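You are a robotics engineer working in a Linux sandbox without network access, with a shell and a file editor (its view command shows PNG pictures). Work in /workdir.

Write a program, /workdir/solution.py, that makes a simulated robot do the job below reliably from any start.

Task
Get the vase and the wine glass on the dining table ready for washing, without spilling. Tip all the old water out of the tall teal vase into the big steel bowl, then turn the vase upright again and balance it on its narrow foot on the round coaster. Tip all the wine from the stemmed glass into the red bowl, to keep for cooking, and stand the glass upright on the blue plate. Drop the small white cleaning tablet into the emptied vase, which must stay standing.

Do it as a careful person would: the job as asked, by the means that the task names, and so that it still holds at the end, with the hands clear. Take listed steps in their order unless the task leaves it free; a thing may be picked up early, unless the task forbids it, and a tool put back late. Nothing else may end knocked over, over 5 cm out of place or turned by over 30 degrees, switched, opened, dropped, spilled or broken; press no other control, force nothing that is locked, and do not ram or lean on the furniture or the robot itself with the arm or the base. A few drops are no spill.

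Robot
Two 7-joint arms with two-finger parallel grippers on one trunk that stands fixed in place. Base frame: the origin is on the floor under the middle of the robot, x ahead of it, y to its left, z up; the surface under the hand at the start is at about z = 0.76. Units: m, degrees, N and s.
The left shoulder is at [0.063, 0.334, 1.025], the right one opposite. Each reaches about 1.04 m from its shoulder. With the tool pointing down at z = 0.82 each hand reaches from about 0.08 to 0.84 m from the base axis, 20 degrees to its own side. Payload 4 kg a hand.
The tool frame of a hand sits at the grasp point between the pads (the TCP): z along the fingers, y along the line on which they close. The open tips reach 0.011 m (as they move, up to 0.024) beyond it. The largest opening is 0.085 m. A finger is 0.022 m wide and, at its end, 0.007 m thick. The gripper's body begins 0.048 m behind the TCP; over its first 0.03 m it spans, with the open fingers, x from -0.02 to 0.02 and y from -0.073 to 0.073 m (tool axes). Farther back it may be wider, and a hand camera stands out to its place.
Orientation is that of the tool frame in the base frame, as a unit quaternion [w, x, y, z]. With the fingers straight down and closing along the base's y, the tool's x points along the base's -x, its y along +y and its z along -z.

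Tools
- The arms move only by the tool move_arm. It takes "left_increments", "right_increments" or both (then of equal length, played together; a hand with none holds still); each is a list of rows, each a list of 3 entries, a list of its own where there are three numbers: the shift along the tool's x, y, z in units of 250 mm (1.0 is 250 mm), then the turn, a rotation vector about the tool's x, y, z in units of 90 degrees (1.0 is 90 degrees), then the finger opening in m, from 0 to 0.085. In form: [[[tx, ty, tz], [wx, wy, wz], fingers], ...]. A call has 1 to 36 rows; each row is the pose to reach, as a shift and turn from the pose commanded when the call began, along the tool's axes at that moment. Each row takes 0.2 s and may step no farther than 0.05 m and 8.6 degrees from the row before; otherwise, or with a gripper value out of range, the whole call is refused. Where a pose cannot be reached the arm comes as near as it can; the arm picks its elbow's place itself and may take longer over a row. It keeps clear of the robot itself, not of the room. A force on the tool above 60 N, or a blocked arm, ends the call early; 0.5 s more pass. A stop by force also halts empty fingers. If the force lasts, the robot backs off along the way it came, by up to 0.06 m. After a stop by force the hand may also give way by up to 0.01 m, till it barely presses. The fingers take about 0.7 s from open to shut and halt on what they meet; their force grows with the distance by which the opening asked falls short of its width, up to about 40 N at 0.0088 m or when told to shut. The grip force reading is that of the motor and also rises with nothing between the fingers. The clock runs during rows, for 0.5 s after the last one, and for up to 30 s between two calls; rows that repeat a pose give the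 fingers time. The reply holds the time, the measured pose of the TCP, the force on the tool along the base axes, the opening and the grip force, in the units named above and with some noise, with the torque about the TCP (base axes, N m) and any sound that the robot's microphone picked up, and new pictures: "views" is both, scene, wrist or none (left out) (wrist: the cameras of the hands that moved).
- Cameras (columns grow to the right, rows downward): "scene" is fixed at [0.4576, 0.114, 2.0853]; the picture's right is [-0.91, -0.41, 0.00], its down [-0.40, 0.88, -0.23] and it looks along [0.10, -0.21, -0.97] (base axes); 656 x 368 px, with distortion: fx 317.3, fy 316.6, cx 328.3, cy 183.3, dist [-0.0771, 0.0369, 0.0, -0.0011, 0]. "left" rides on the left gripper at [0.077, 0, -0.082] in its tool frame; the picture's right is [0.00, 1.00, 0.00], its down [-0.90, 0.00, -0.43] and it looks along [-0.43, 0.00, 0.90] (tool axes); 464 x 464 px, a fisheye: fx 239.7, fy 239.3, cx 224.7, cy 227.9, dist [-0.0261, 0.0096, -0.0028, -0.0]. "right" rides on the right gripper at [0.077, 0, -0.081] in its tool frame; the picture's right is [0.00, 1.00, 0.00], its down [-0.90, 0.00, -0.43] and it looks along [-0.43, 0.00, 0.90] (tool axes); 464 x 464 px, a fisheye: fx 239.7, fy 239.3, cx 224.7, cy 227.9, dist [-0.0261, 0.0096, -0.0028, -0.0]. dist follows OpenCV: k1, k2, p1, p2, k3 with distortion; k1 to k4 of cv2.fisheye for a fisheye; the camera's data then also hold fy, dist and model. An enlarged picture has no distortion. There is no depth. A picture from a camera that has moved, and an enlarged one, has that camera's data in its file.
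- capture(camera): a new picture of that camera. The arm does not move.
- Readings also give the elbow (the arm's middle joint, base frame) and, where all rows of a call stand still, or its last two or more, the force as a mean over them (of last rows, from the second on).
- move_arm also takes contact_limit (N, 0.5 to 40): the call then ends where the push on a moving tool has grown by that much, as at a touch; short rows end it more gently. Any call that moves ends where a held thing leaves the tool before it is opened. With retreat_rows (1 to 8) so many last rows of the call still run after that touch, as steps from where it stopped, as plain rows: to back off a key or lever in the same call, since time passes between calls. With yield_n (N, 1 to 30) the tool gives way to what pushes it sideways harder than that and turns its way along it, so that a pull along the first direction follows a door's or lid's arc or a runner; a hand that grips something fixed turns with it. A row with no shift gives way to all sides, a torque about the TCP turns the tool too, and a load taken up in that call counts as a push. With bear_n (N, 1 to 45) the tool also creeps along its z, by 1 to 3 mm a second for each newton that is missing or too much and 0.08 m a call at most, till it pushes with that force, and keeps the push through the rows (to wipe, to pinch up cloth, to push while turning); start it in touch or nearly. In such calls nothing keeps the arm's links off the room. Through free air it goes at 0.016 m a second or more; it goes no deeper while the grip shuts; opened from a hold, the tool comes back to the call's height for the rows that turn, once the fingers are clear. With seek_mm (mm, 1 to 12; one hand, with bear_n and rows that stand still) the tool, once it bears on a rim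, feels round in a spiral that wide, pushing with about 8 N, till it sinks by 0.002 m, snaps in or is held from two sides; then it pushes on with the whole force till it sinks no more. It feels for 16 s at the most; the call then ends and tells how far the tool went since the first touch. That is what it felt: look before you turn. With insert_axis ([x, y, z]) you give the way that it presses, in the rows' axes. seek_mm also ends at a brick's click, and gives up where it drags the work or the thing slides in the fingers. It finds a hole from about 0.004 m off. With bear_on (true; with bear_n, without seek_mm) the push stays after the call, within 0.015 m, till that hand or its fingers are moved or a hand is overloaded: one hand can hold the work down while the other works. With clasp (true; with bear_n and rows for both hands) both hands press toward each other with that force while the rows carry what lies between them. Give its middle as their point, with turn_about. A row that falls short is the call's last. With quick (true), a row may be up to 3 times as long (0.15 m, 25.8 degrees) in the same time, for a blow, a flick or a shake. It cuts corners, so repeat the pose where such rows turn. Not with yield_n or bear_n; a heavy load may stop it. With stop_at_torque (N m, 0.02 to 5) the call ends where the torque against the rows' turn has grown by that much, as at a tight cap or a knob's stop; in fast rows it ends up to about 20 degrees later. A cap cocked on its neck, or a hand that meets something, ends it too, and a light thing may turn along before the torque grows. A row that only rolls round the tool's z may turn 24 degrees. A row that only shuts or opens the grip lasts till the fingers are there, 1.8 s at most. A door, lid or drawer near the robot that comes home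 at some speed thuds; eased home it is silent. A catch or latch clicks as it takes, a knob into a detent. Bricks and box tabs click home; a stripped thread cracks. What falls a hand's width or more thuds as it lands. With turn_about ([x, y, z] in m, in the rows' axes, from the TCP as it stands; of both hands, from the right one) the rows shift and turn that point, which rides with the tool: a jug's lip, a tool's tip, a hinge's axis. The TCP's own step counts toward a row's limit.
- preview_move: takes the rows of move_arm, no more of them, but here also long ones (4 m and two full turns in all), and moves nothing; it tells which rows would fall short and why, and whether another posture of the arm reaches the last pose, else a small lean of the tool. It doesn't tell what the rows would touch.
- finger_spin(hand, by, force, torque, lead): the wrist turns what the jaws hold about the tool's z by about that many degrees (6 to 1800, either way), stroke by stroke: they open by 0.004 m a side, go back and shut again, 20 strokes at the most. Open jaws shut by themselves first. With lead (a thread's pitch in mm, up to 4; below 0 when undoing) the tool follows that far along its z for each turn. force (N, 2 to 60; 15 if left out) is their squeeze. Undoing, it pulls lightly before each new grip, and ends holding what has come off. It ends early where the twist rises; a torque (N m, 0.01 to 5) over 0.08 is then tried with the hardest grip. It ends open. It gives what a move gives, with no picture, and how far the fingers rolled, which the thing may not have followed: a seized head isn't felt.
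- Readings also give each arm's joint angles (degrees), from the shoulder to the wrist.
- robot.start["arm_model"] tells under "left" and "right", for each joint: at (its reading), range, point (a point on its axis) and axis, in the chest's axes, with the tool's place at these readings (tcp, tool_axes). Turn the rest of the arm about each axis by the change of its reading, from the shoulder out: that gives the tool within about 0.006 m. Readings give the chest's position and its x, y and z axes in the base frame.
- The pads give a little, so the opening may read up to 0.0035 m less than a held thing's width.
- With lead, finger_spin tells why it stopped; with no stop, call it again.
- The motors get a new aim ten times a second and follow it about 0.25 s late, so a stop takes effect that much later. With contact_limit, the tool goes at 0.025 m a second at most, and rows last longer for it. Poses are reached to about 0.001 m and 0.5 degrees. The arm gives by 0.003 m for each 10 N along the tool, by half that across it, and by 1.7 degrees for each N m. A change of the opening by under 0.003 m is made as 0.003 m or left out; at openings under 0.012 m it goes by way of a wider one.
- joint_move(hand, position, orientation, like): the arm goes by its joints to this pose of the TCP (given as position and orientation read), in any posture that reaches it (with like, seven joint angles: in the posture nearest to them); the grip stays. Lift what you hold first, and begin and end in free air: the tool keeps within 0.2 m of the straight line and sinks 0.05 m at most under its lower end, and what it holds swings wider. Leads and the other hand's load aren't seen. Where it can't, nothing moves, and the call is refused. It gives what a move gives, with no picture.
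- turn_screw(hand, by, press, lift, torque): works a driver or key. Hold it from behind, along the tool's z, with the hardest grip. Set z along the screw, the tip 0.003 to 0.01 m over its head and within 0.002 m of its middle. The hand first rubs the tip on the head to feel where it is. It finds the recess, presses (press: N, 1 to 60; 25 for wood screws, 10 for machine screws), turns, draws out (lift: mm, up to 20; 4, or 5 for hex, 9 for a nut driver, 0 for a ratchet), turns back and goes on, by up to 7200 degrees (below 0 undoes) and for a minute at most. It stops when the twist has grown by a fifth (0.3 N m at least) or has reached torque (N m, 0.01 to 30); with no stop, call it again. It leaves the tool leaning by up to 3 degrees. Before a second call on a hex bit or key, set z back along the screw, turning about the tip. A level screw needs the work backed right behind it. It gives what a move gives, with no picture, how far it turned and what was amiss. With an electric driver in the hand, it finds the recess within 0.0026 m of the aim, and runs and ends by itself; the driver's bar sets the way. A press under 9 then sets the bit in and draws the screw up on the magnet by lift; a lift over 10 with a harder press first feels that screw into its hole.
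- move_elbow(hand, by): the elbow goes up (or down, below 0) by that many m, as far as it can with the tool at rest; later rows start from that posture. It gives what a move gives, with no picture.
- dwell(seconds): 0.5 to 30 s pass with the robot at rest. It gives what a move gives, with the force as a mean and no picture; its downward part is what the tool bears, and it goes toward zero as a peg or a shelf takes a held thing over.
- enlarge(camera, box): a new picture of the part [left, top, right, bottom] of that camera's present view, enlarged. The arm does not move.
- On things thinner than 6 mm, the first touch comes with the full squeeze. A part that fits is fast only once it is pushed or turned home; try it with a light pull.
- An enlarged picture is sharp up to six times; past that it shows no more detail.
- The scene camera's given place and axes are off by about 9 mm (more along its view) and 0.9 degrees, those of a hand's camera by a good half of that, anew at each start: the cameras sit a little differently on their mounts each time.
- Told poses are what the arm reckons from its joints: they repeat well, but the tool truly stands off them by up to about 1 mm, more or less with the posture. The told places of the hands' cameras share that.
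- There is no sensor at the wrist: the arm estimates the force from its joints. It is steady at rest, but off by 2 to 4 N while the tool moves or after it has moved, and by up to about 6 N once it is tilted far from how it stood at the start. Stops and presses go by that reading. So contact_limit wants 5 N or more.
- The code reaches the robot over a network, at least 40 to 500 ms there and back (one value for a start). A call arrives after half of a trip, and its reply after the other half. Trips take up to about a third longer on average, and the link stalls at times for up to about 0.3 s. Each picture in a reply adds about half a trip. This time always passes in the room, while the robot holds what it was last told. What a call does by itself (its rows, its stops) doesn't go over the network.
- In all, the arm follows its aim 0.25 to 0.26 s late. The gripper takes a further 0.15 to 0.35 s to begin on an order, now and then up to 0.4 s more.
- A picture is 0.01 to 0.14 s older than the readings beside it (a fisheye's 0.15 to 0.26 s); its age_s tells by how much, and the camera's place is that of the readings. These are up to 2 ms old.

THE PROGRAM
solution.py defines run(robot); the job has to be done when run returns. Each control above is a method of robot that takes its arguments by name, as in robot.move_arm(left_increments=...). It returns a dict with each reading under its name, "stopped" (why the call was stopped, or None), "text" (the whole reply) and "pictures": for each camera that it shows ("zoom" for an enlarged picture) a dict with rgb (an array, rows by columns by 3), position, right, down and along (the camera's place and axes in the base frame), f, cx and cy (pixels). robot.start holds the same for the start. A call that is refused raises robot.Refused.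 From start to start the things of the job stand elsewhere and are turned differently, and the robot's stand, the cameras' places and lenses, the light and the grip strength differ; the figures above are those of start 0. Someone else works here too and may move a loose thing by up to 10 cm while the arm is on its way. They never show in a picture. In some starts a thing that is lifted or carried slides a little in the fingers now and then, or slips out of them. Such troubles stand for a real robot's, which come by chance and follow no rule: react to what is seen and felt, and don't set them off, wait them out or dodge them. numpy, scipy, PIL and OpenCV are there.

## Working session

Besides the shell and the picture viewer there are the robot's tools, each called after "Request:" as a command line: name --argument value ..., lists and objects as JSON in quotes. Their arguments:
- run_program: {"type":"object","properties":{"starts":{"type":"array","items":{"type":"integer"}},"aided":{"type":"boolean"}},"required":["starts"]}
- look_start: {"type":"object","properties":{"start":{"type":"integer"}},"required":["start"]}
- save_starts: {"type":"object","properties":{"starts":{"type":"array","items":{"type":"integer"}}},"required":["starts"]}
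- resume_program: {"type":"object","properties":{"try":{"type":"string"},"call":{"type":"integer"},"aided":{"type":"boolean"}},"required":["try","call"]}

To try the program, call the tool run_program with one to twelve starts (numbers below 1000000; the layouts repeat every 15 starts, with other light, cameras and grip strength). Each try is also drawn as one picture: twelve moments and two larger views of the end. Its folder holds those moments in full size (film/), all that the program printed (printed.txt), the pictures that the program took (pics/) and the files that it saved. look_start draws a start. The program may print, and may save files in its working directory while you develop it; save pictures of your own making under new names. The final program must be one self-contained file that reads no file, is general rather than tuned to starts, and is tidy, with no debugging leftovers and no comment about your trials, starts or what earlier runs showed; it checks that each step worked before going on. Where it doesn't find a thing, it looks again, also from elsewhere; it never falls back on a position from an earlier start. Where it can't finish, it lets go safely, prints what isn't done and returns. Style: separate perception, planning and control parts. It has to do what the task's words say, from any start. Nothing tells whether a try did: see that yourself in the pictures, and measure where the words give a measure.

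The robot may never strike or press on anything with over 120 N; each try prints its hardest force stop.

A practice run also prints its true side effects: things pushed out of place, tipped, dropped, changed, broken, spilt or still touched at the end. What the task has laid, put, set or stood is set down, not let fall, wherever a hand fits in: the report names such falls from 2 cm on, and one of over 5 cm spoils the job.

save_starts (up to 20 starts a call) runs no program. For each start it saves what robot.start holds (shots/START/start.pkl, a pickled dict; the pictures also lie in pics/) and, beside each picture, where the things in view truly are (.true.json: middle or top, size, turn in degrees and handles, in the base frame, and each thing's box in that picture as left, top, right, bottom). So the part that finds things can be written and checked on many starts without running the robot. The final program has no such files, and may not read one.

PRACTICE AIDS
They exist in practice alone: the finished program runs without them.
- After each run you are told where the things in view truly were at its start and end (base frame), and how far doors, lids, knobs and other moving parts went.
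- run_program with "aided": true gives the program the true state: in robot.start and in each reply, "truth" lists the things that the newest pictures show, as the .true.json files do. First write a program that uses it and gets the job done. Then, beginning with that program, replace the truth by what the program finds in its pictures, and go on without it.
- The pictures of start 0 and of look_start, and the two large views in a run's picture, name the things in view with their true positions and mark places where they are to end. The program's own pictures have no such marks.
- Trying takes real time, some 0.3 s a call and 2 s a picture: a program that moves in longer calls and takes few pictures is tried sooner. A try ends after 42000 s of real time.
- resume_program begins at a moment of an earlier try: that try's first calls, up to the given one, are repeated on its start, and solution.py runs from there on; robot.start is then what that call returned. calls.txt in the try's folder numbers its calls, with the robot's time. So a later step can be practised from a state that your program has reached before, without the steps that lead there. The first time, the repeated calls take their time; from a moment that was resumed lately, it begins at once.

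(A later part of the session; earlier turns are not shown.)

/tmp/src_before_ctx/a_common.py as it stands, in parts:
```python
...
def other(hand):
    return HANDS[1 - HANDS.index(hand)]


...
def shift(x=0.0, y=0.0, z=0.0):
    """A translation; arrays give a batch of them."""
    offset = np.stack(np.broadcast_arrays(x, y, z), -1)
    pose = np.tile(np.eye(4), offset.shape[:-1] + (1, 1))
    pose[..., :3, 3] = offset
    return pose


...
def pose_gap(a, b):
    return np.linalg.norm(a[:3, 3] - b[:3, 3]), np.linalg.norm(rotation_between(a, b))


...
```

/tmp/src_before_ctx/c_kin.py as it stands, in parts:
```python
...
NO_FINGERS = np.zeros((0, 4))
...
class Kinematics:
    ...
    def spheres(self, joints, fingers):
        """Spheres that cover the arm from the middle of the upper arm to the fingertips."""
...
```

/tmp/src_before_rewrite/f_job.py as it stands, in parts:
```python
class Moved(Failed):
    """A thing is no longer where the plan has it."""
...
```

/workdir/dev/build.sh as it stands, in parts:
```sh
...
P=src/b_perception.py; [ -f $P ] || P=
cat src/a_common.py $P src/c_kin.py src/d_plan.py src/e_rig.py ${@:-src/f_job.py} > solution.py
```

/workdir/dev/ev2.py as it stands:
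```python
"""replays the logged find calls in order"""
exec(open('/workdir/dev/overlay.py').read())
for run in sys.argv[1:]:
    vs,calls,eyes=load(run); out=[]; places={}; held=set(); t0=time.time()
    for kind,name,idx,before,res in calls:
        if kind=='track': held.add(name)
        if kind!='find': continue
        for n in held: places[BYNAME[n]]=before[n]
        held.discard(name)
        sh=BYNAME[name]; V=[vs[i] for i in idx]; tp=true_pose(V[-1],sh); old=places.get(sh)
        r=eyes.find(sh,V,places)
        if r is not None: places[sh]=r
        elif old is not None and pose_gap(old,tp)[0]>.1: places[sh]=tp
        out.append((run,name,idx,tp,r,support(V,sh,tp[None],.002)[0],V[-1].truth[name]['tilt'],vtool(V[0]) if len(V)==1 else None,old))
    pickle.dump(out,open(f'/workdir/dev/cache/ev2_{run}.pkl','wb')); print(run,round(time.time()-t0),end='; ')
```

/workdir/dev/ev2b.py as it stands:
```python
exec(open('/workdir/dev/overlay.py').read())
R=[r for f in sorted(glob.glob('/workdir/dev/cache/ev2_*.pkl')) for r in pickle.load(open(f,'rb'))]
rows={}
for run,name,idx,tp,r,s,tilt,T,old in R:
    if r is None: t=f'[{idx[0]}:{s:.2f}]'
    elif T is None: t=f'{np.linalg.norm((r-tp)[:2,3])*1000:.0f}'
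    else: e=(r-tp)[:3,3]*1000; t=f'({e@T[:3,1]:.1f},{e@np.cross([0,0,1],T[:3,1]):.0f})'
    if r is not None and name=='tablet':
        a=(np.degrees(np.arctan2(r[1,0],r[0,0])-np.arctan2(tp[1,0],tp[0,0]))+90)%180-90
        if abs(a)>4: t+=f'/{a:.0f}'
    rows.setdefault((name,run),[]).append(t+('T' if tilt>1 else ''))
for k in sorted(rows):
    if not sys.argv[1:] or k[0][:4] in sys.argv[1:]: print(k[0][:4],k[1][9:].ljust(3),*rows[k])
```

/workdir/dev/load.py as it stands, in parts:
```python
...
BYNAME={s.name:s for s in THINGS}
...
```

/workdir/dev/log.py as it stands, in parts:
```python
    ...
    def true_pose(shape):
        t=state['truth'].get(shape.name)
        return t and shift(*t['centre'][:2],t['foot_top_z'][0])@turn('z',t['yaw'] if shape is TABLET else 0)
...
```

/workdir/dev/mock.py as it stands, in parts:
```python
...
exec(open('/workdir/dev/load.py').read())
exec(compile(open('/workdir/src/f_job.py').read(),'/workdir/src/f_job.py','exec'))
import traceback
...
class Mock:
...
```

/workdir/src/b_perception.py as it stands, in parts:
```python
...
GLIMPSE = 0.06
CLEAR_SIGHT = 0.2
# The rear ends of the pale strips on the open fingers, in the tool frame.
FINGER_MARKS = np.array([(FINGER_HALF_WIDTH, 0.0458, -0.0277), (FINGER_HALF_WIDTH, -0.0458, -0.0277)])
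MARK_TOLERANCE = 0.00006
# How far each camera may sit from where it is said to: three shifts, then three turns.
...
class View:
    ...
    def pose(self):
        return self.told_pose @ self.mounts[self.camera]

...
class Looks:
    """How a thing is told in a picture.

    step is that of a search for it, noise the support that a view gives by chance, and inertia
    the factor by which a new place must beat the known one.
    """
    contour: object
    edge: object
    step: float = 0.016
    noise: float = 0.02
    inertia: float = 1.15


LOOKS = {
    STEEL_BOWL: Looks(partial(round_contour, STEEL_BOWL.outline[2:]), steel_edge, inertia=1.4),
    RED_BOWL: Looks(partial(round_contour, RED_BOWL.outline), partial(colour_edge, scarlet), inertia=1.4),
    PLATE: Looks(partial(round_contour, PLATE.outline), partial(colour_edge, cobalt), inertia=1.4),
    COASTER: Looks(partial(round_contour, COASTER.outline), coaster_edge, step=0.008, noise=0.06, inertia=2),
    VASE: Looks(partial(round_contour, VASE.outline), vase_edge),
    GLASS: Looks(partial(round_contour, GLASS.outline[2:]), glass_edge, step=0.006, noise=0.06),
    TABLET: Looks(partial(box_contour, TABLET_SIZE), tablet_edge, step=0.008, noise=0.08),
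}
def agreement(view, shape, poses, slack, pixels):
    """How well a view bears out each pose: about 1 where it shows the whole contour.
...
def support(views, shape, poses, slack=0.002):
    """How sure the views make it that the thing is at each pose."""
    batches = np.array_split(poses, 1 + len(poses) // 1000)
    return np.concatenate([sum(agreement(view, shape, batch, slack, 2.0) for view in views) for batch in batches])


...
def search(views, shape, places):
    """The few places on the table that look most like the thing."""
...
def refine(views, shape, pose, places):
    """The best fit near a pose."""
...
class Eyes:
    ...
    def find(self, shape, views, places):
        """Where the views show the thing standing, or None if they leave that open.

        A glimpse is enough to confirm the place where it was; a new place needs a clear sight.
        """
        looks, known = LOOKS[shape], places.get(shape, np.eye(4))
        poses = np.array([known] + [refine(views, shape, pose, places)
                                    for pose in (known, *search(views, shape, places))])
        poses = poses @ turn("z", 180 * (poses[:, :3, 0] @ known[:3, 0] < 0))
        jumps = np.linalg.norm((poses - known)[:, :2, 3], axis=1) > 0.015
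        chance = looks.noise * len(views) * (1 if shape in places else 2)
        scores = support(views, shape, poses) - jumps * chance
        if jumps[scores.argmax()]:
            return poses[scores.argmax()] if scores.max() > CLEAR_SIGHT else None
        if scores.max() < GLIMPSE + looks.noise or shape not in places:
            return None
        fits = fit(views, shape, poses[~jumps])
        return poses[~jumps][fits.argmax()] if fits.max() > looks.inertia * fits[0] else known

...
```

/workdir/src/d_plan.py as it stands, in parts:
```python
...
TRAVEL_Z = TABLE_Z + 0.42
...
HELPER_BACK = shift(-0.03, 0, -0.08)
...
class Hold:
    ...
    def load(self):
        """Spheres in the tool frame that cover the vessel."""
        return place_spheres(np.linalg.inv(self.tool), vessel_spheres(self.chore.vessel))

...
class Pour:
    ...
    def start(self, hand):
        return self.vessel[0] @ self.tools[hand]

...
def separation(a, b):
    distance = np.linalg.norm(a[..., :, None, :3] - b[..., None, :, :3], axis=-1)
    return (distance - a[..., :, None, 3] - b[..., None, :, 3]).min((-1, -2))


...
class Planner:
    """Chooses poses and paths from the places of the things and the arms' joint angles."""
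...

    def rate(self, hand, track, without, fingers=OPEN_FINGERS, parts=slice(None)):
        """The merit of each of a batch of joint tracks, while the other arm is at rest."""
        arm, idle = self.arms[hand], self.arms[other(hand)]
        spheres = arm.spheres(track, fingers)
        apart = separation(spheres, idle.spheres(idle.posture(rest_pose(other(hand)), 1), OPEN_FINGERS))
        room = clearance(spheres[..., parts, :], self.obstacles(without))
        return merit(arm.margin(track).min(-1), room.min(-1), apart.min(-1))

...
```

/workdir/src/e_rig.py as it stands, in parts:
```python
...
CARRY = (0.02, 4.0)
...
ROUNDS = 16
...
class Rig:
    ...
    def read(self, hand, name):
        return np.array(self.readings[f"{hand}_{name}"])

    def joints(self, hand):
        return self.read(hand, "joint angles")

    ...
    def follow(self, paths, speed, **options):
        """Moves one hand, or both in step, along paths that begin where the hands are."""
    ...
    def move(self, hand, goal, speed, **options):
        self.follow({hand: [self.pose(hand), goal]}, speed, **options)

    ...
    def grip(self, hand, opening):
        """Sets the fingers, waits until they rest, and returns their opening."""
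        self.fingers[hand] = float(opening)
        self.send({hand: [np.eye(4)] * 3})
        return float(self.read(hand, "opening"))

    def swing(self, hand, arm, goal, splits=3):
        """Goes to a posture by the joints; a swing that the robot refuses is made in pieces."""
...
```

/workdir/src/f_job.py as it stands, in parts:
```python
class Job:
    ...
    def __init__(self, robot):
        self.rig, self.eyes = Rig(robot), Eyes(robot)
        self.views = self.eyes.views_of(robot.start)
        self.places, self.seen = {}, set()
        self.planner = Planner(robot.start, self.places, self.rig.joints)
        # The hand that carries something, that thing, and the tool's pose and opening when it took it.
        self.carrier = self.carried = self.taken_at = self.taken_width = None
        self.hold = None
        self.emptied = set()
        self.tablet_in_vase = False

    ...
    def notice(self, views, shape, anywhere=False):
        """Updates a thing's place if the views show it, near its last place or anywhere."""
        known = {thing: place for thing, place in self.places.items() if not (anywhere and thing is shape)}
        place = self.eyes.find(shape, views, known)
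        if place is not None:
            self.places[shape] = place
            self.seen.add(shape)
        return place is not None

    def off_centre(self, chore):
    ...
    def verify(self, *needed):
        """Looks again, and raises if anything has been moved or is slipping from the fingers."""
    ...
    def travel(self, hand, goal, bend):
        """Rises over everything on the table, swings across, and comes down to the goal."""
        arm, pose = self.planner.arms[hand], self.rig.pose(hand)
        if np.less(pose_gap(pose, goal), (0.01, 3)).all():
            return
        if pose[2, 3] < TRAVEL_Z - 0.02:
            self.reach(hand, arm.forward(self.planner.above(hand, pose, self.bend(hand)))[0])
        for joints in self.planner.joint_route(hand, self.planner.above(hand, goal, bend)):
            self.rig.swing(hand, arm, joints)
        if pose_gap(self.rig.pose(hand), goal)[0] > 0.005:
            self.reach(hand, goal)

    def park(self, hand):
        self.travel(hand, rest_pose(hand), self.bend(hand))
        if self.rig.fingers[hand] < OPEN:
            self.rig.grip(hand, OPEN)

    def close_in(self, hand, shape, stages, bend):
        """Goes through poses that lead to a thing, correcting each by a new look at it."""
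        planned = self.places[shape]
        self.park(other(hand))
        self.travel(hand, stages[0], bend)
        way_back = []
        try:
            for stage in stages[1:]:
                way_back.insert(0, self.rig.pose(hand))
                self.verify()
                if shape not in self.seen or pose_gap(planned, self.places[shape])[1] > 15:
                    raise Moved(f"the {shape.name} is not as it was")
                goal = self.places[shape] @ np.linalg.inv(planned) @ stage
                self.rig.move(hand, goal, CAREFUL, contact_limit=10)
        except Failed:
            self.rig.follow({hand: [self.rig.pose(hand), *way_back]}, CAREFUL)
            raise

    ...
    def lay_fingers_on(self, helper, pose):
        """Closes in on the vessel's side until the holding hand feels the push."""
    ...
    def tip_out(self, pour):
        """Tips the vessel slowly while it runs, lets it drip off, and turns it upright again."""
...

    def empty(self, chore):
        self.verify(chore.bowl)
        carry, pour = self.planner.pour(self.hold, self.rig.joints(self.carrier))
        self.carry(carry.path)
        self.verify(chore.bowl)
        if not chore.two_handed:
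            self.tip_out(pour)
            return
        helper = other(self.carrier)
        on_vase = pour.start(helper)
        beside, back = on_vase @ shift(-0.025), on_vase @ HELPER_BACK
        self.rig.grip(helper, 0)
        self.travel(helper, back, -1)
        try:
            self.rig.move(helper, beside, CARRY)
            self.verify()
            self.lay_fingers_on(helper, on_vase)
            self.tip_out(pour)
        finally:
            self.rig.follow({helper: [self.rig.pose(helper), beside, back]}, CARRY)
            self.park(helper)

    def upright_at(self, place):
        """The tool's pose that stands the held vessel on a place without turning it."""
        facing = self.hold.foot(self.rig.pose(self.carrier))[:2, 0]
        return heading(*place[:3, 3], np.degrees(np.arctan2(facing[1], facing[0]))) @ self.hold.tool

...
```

View /tmp/o.png

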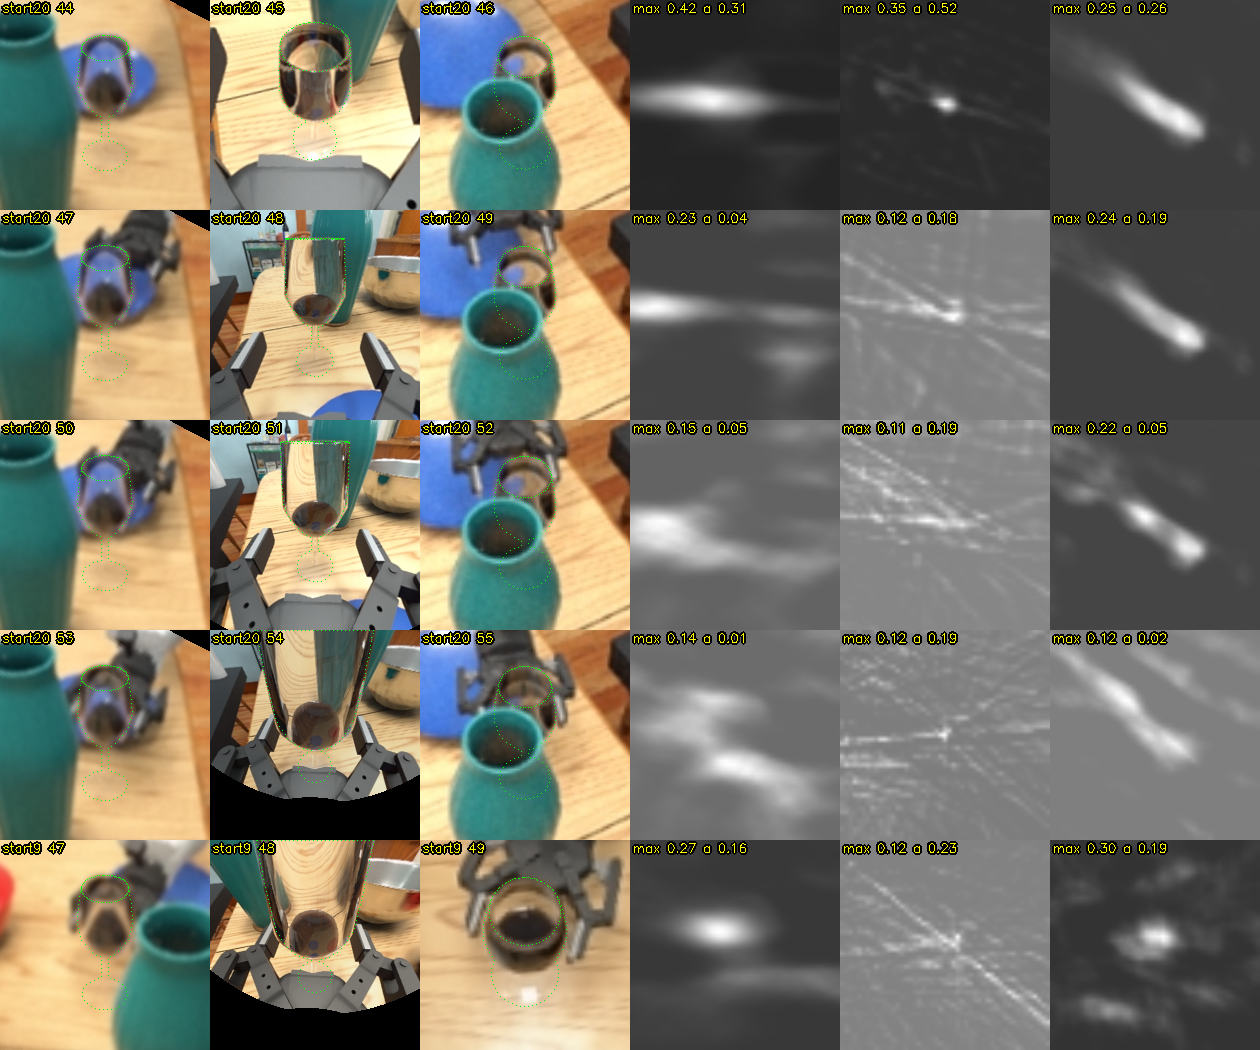

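```bash
cd /workdir && python3 - <<'EOF'
import re
p='/workdir/src/b_perception.py'; s=open(p).read()
s=s.replace(', inertia=1.4)',')').replace(', inertia=2)',')').replace('    inertia: float = 1.15\n','').replace('looks.inertia','INERTIA')
s=s.replace('''    """How a thing is told in a picture.

    step is that of a search for it, noise the support that a view gives by chance, and inertia
    the factor by which a new place must beat the known one.
    """
''','''    """How a thing is told in a picture.

    step is that of a search for it, and noise the support that a view gives by chance.
    """
''')
s=s.replace('CLEAR_SIGHT = 0.2\n','CLEAR_SIGHT = 0.2\n# The factor by which a slightly different place must fit better than the known one.\nINERTIA = 2.5\n')
open(p,'w').write(s)
EOF
cat > /tmp/fp.py <<'EOF'
exec(open('/workdir/dev/overlay.py').read())
for run in sys.argv[1:]:
    vs,calls,eyes=load(run)
    for kind,name,idx,before,res in calls:
        if kind!='find' or len(idx)!=3 or name not in('wine glass','tablet','coaster'): continue
        sh=BYNAME[name]; V=[vs[i] for i in idx]; tp=true_pose(V[-1],sh); places={BYNAME[k]:p for k,p in before.items()}
        if sh not in places: continue
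        for p in search(V,sh,places):
            if pose_gap(p,tp)[0]<.015: continue
            p=refine(V,sh,p,places); a=np.array([agreement(v,sh,np.array([p,tp]),.002,2) for v in V])
            if pose_gap(p,tp)[0]>.015 and a[:,0].sum()>3*LOOKS[sh].noise+.14 and a[:,0].sum()>a[:,1].sum()*.3: print(run,name,idx[0],round(pose_gap(p,tp)[0],3),a[:,0].round(2),a[:,1].round(2))
EOF
export OMP_NUM_THREADS=1 OPENBLAS_NUM_THREADS=1; R="020_start7 021_start5 021_start8 025_start9 025_start11 025_start20"; echo $R | xargs -P2 -n1 python3 dev/ev2.py; echo; python3 dev/ev2b.py | python3 -c "
import sys,itertools
for l in sys.stdin:
    w=[x for x in l.split() if x[0]!='[']; print(*w[:2],':',*[k for k,_ in itertools.groupby(w[2:])],end=' | ')"; echo; echo $R | xargs -P2 -n1 python3 /tmp/fp.py
```

```text
020_start7 18; 021_start5 20; 025_start9 17; 021_start8 20; 025_start11 18; 025_start20 18; 
blue 7 : 1 | blue 5 : 5 4 2 | blue 8 : 5 | blue 11 : 3 | blue 20 : 1 | blue 9 : 3 | coas 7 : 2 | coas 5 : 0 | coas 8 : 2 | coas 11 : 1 3 | coas 20 : 1 | coas 9 : 1 | red 7 : 2 | red 5 : 1 | red 8 : 2 | red 11 : 1 | red 20 : 1 | red 9 : 1 4 | stee 7 : 2 | stee 5 : 2 | stee 8 : 3 4 | stee 11 : 3 | stee 20 : 5 | stee 9 : 2 6 4 | tabl 7 : 2 1 | tabl 5 : 1 2 1 | tabl 8 : 1 | tabl 11 : 3/-4 1 3 2 | tabl 20 : 1 0 | tabl 9 : 1 | vase 7 : 1 0 | vase 5 : 1 0 | vase 8 : 1 3 1 0 | vase 11 : 1 0 | vase 20 : 2 0 | vase 9 : 1 0 | wine 7 : 1 198 0 | wine 5 : 1 0 | wine 8 : 1 0 | wine 11 : 0 | wine 20 : 1 0 | wine 9 : 1 3 0 3 | 
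020_start7 tablet 53 0.115 [0.   0.43 0.  ] [0.91 0.   0.48]
021_start5 wine glass 17 0.019 [0.05 0.   0.28] [0.36 0.   0.27]
021_start5 wine glass 38 0.019 [0.29 0.   0.16] [0.29 0.   0.02]
021_start5 wine glass 53 0.117 [0.14 0.   0.23] [0.02 0.2  0.26]
025_start9 tablet 26 0.133 [0.   0.01 0.43] [0.   0.   0.88]
025_start9 tablet 29 0.125 [0.   0.   0.51] [0.   0.   0.88]
025_start9 wine glass 47 0.109 [0.23 0.   0.23] [0.16 0.23 0.19]
025_start9 tablet 53 0.017 [0.   0.85 0.  ] [0.01 0.27 0.88]
025_start9 tablet 56 0.018 [0.   0.74 0.  ] [0.01 0.24 0.88]
025_start9 tablet 59 0.017 [0.   0.81 0.  ] [0.   0.3  0.88]
025_start9 tablet 72 0.06 [0.  0.  0.4] [0.73 0.08 0.04]
021_start8 tablet 8 0.124 [0.   0.   0.59] [0.94 0.   0.  ]
021_start8 tablet 8 0.065 [0.   0.   0.55] [0.94 0.   0.  ]
021_start8 tablet 11 0.049 [0.   0.   0.43] [0.94 0.   0.14]
021_start8 tablet 17 0.074 [0.   0.   0.45] [0.95 0.   0.15]
021_start8 tablet 20 0.075 [0.   0.   0.49] [0.93 0.   0.13]
021_start8 tablet 26 0.127 [0.   0.   0.53] [0.93 0.   0.  ]
021_start8 tablet 26 0.064 [0.   0.   0.53] [0.93 0.   0.  ]
021_start8 tablet 29 0.046 [0.   0.   0.41] [0.92 0.   0.19]
021_start8 tablet 29 0.129 [0.   0.   0.49] [0.92 0.   0.19]
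021_start8 tablet 35 0.074 [0.   0.   0.46] [0.93 0.   0.2 ]
021_start8 tablet 38 0.076 [0.   0.   0.46] [0.94 0.   0.18]
021_start8 tablet 47 0.037 [0.   0.   0.52] [0.   0.   0.78]
025_start20 wine glass 8 0.017 [0.44 0.   0.01] [0.38 0.   0.52]
025_start20 wine glass 11 0.017 [0.39 0.   0.02] [0.37 0.   0.56]
025_start20 wine glass 14 0.017 [0.39 0.   0.01] [0.38 0.   0.36]
025_start20 wine glass 44 0.017 [0.36 0.03 0.  ] [0.31 0.52 0.26]
```

```bash
cd /workdir && python3 - <<'EOF'
def sub(path, old, new, count=1):
    s=open(path).read()
    assert s.count(old)==count,(path,old,s.count(old))
    open(path,'w').write(s.replace(old,new))
B='src/b_perception.py'
sub(B,'''    step is that of a search for it, and noise the support that a view gives by chance.
''','''    step is that of a search for it, noise the support that a view gives by chance, and witnesses
    the number of views that must show it at a new place.
''')
sub(B,'''    noise: float = 0.02
''','''    noise: float = 0.02
    witnesses: int = 1
''')
sub(B,'step=0.006, noise=0.06)','step=0.006, noise=0.06, witnesses=2)')
sub(B,'step=0.008, noise=0.08)','step=0.008, noise=0.08, witnesses=2)')
sub(B,'''        chance = looks.noise * len(views) * (1 if shape in places else 2)
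        scores = support(views, shape, poses) - jumps * chance
''','''        agreements = np.array([agreement(view, shape, poses, 0.002, 2.0) for view in views])
        scores = agreements.sum(0) - jumps * looks.noise * len(views) * (1 if shape in places else 2)
        scores[jumps & ((agreements > looks.noise).sum(0) < looks.witnesses)] = 0
''')
P='src/d_plan.py'
sub(P,'''    def rate(self, hand, track''','''    def is_inside_arm(self, shape, place):
        middle = np.array([(*place[:2, 3], place[2, 3] + 0.7 * shape.height, 0.01)])
        return any(separation(arm.spheres(self.joints(hand), NO_FINGERS), middle) < 0
                   for hand, arm in self.arms.items())

    def rate(self, hand, track''')
J='src/f_job.py'
sub(J,'''        if place is not None:
            self.places[shape] = place
            self.seen.add(shape)
        return place is not None
''','''        if place is None or self.planner.is_inside_arm(shape, place):
            return False
        self.places[shape] = place
        self.seen.add(shape)
        return True
''')
sub(J,'''        self.places, self.seen = {}, set()
''','''        self.places, self.seen, self.hard_to_see = {}, set(), set()
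''')
sub(J,'''                if shape not in self.seen or pose_gap(planned, self.places[shape])[1] > 15:
                    raise Moved(f"the {shape.name} is not as it was")
''','''                if shape not in self.seen | self.hard_to_see:
                    self.hard_to_see.add(shape)
                    raise Moved(f"the {shape.name} does not show where it was")
                if pose_gap(planned, self.places[shape])[1] > 15:
                    raise Moved(f"the {shape.name} has been turned")
''')
sub(J,'''            self.rig.swing(hand, arm, joints)
        if pose_gap''','''            self.rig.swing(hand, arm, joints)
        if goal[2, 3] < TRAVEL_Z - 0.1:
            self.verify()
        if pose_gap''')
sub(J,'''        """Rises over everything on the table, swings across, and comes down to the goal."""''',
'''        """Rises over everything on the table, swings across, looks, and comes down to the goal."""''')
s=open(J).read()
i=s.index('    def empty(self, chore):'); j=s.index('    def upright_at')
s=s[:i]+'''    def tip_out_with_help(self, pour):
        helper = other(self.carrier)
        on_vase = pour.start(helper)
        beside, back = on_vase @ shift(-0.025), on_vase @ HELPER_BACK
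        self.rig.grip(helper, 0)
        self.travel(helper, back, -1)
        try:
            self.rig.move(helper, beside, CARRY)
            self.verify()
            self.lay_fingers_on(helper, on_vase)
            self.tip_out(pour)
        finally:
            self.rig.follow({helper: [self.rig.pose(helper), beside, back]}, CARRY)

    def empty(self, chore):
        self.verify(chore.bowl)
        carry, pour = self.planner.pour(self.hold, self.rig.joints(self.carrier))
        self.carry(carry.path)
        self.verify(chore.bowl)
        try:
            (self.tip_out_with_help if chore.two_handed else self.tip_out)(pour)
        finally:
            self.park(other(self.carrier))

'''+s[j:]
open(J,'w').write(s)
EOF
cat > /tmp/t.py <<'EOF'
import sys; sys.argv=sys.argv[:1]+sys.argv[1:]
src=open('/workdir/dev/mock.py').read().split("if __name__")[0]; exec(src)
pour=Planner.pour; co=Planner.carry_over
def p2(s,hold,j):
    c,p=pour(s,hold,j); T=p.start(hold.hand); print('   pour',hold.hand,hold.chore.vessel.name,round(c.merit,2),T[:3,3],T[:3,2],c.joints.round(),s.places[hold.chore.bowl][:2,3]); return c,p
def c2(s,hold,j,pl):
    c=co(s,hold,j,pl); print('   over',hold.hand,round(c.merit,2)); return c
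Planner.pour=p2; Planner.carry_over=c2; ROUNDS=4
for seed in map(int,sys.argv[2:]):
    m=Mock(seed,int(sys.argv[1])); print(seed,{k.name:v[:2,3] for k,v in m.P.items()}); run(m); print(m.notes[:6],{k:v for k,v in m.worst.items() if v[0]<.012})
EOF
cp /tmp/t.py dev/why.py; python3 dev/why.py 2 105 185 106 199
```

```text
105 {'vase': array([0.679, 0.145]), 'steel bowl': array([ 0.701, -0.181]), 'coaster': array([ 0.503, -0.141]), 'wine glass': array([ 0.37 , -0.333]), 'red bowl': array([ 0.675, -0.515]), 'blue plate': array([ 0.422, -0.513]), 'tablet': array([0.517, 0.13 ])}
   pour left vase 0.5 [ 0.369 -0.183  1.245] [ 0. -1.  0.] [ 19.  17. -17. 110.  70. -59. -47.] [ 0.701 -0.181]
   over left 1.02
   pour right vase 0.66 [ 0.393 -0.124  1.132] [0.174 0.985 0.   ] [-12.  22.  10. 132.  98. -98. -25.] [ 0.701 -0.181]
   over right 0.84
   pour right vase 0.67 [ 0.393 -0.124  1.132] [0.174 0.985 0.   ] [-13.  22.   8. 132.  99. -98. -25.] [ 0.701 -0.181]
   over right 0.86
   pour left wine glass -0.65 [ 0.613 -0.49   0.994] [0.342 0.94  0.   ] [  74.   77.    9.   14. -101. -107.   88.] [ 0.675 -0.515]
   over left -0.69
   pour right wine glass -1.03 [ 0.643 -0.456  0.994] [0.866 0.5   0.   ] [  -3.   70.   64.  113. -320. -130.  -48.] [ 0.675 -0.515]
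   over right -1.01
   pour left wine glass -0.64 [ 0.613 -0.49   0.994] [0.342 0.94  0.   ] [  75.   78.   15.   15. -108. -108.   88.] [ 0.675 -0.515]
A step did not work: the left hand fell short by 0.018 m and 6 degrees
   over left -0.45
   pour left wine glass -0.76 [ 0.74  -0.528  0.994] [-0.174 -0.985  0.   ] [  40.   85.    8.   15. -106.   61.  102.] [ 0.675 -0.515]
   over left -0.61
   pour right wine glass 0.97 [ 0.651 -0.469  0.994] [0.866 0.5   0.   ] [-42.  51.   0. 108.  73. -84. -20.] [ 0.675 -0.515]
   over right 0.81
   pour right wine glass 0.98 [ 0.644 -0.474  0.994] [0.766 0.643 0.   ] [-48.  54.  -4.  98.  87. -85. -28.] [ 0.675 -0.515]
   over right 0.82
['SHORT left empty>carry [ 75.  74.   6.   8. -99. -72.  98.]', 'tablet off 0.003'] {}
185 {'vase': array([0.629, 0.108]), 'steel bowl': array([ 0.703, -0.153]), 'coaster': array([ 0.505, -0.164]), 'wine glass': array([ 0.379, -0.273]), 'red bowl': array([ 0.689, -0.519]), 'blue plate': array([ 0.435, -0.446]), 'tablet': array([0.525, 0.141])}
   pour left vase 0.49 [ 0.371 -0.155  1.252] [ 0. -1.  0.] [ -9.  21. -49. 110.  77. -51. -46.] [ 0.703 -0.153]
   over left 1.02
   pour right vase 0.67 [ 0.395 -0.096  1.131] [0.174 0.985 0.   ] [-44.  27. -39. 132.  96. -74. -27.] [ 0.703 -0.153]
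   over right 0.97
   pour right vase 0.67 [ 0.395 -0.096  1.131] [0.174 0.985 0.   ] [-63.  48. -75. 131. 103. -44. -32.] [ 0.703 -0.153]
A step did not work: the tablet has been moved
   over right 0.97
   pour left wine glass -0.66 [ 0.651 -0.485  0.994] [0.643 0.766 0.   ] [ 72.  85.  -4.  14. -87. -98.  81.] [ 0.689 -0.519]
   over left -0.62
   pour right wine glass -1.03 [ 0.657 -0.461  0.994] [0.866 0.5   0.   ] [  -2.   72.   65.  110. -323. -129.  -52.] [ 0.689 -0.519]
   over right -1.01
   pour left wine glass -0.66 [ 0.651 -0.485  0.994] [0.643 0.766 0.   ] [ 73.  85.   2.  14. -94. -96.  81.] [ 0.689 -0.519]
A step did not work: the left hand fell short by 0.123 m and 60 degrees
   over left 0.34
   pour left wine glass -0.68 [ 0.651 -0.485  0.994] [0.643 0.766 0.   ] [  71.   82.   -5.   14.  -84. -102.   84.] [ 0.689 -0.519]
   over left -0.65
   pour right wine glass 0.97 [ 0.665 -0.474  0.994] [0.866 0.5   0.   ] [-40.  52.   3. 106.  72. -85. -22.] [ 0.689 -0.519]
   over right 0.81
   pour right wine glass 0.97 [ 0.657 -0.479  0.994] [0.766 0.643 0.   ] [-46.  55.  -3.  95.  86. -85. -30.] [ 0.689 -0.519]
   over right 0.82
Not done: dropping the tablet into the vase
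['moved tablet in empty>park>travel', 'SHORT left empty>carry [ 75.  95.  -0.  -7. -91. -69.  92.]'] {}
106 {'vase': array([0.406, 0.246]), 'steel bowl': array([ 0.801, -0.025]), 'coaster': array([ 0.546, -0.036]), 'wine glass': array([ 0.523, -0.233]), 'red bowl': array([ 0.78 , -0.386]), 'blue plate': array([ 0.495, -0.39 ]), 'tablet': array([0.624, 0.352])}
   pour left vase 0.26 [ 0.474 -0.084  1.256] [ 0.174 -0.985  0.   ] [ -1.  17. -23. 107.  77. -61. -52.] [ 0.801 -0.025]
   over left 1.02
   pour right vase 0.3 [0.474 0.035 1.148] [0.174 0.985 0.   ] [ 16.  26.   9. 119.  73. -83. -35.] [ 0.801 -0.025]
   over right 0.97
   pour right vase 0.31 [0.474 0.035 1.148] [0.174 0.985 0.   ] [ 14.  26.   6. 119.  73. -81. -35.] [ 0.801 -0.025]
   over right 0.99
A step did not work: the blue plate has been moved
   over right 1.01
   pour left wine glass 0.09 [ 0.804 -0.324  0.994] [ 0.94  -0.342  0.   ] [ 51.  80.   1.  29. -62. -35.  55.] [ 0.78  -0.386]
   over left 0.76
   pour right wine glass 0.97 [ 0.791 -0.336  0.994] [ 0.985 -0.174  0.   ] [ 15.  51.  13. 111. -18. -69.  -4.] [ 0.78  -0.386]
   over right 0.82
   pour right wine glass 0.97 [ 0.791 -0.336  0.994] [ 0.985 -0.174  0.   ] [ 20.  52.  20. 111. -18. -67.  -9.] [ 0.78  -0.386]
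   over right 0.83
['moved blue plate in carry_over>carry', 'tablet off 0.002'] {}
199 {'vase': array([0.51 , 0.017]), 'steel bowl': array([ 0.804, -0.122]), 'coaster': array([ 0.556, -0.104]), 'wine glass': array([ 0.522, -0.242]), 'red bowl': array([ 0.755, -0.503]), 'blue plate': array([ 0.49 , -0.485]), 'tablet': array([0.584, 0.275])}
   pour left vase 0.1 [ 0.477 -0.181  1.264] [ 0.174 -0.985  0.   ] [ 23.  21.  -9.  99.  69. -54. -52.] [ 0.804 -0.122]
   over left 1.02
   pour right vase 0.65 [ 0.493 -0.006  1.074] [0.342 0.94  0.   ] [ 12.  34.   8. 129.  65. -87. -18.] [ 0.804 -0.122]
   over right 0.99
   pour right vase 0.65 [ 0.493 -0.006  1.074] [0.342 0.94  0.   ] [ 15.  34.  13. 129.  65. -89. -19.] [ 0.804 -0.122]
   over right 0.98
   pour left wine glass -0.7 [ 0.698 -0.468  0.994] [0.5   0.866 0.   ] [  71.   78.    1.   14.  -90. -104.   89.] [ 0.755 -0.503]
   over left -0.65
   pour right wine glass 0.97 [ 0.731 -0.458  0.994] [0.866 0.5   0.   ] [-34.  54.   2.  97.  67. -80. -27.] [ 0.755 -0.503]
   over right 0.82
A step did not work: the steel bowl has been moved
   pour left wine glass -0.7 [ 0.698 -0.468  0.994] [0.5   0.866 0.   ] [  71.   78.    1.   14.  -90. -104.   89.] [ 0.755 -0.503]
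   over left -0.65
   pour right wine glass 0.97 [ 0.731 -0.458  0.994] [0.866 0.5   0.   ] [-34.  54.   2.  97.  67. -80. -27.] [ 0.755 -0.503]
   over right 0.82
   pour right wine glass 0.97 [ 0.731 -0.458  0.994] [0.866 0.5   0.   ] [-38.  55.  -5.  97.  70. -75. -25.] [ 0.755 -0.503]
   over right 0.82
['moved steel bowl in close_in', 'tablet off 0.003'] {}
```

```bash
cd /workdir && ls src dev && wc -l src/*
```

```text
dev:
base.py
bottom.py
build.sh
cache
calcheck.py
cam.py
e1.py
e10.py
e11.py
e12.py
e2.py
e3.py
e4.py
e5.py
e6.py
e7.py
e8.py
e9.py
errs.sh
ev1.py
ev1b.py
ev1c.py
ev1d.py
ev2.py
ev2b.py
ev3.py
ev3b.py
ev4.py
ev5.py
ev6.py
ev7.py
ev8.py
ev8.sh
ev9.py
fing.py
fitg.py
fito.py
hand.sh
kin.py
land.py
lay.py
load.py
log.py
mk.sh
mkres.py
mock.py
mont.py
notruth.py
overlay.py
par.sh
plancheck.py
res20.py
res5.py
s1.png
sup.py
tr.sh
truth.py
why.py

src:
a_common.py
b_perception.py
c_kin.py
d_plan.py
e_rig.py
f_job.py
  131 src/a_common.py
  376 src/b_perception.py
  107 src/c_kin.py
  389 src/d_plan.py
  130 src/e_rig.py
  381 src/f_job.py
 1514 total
```

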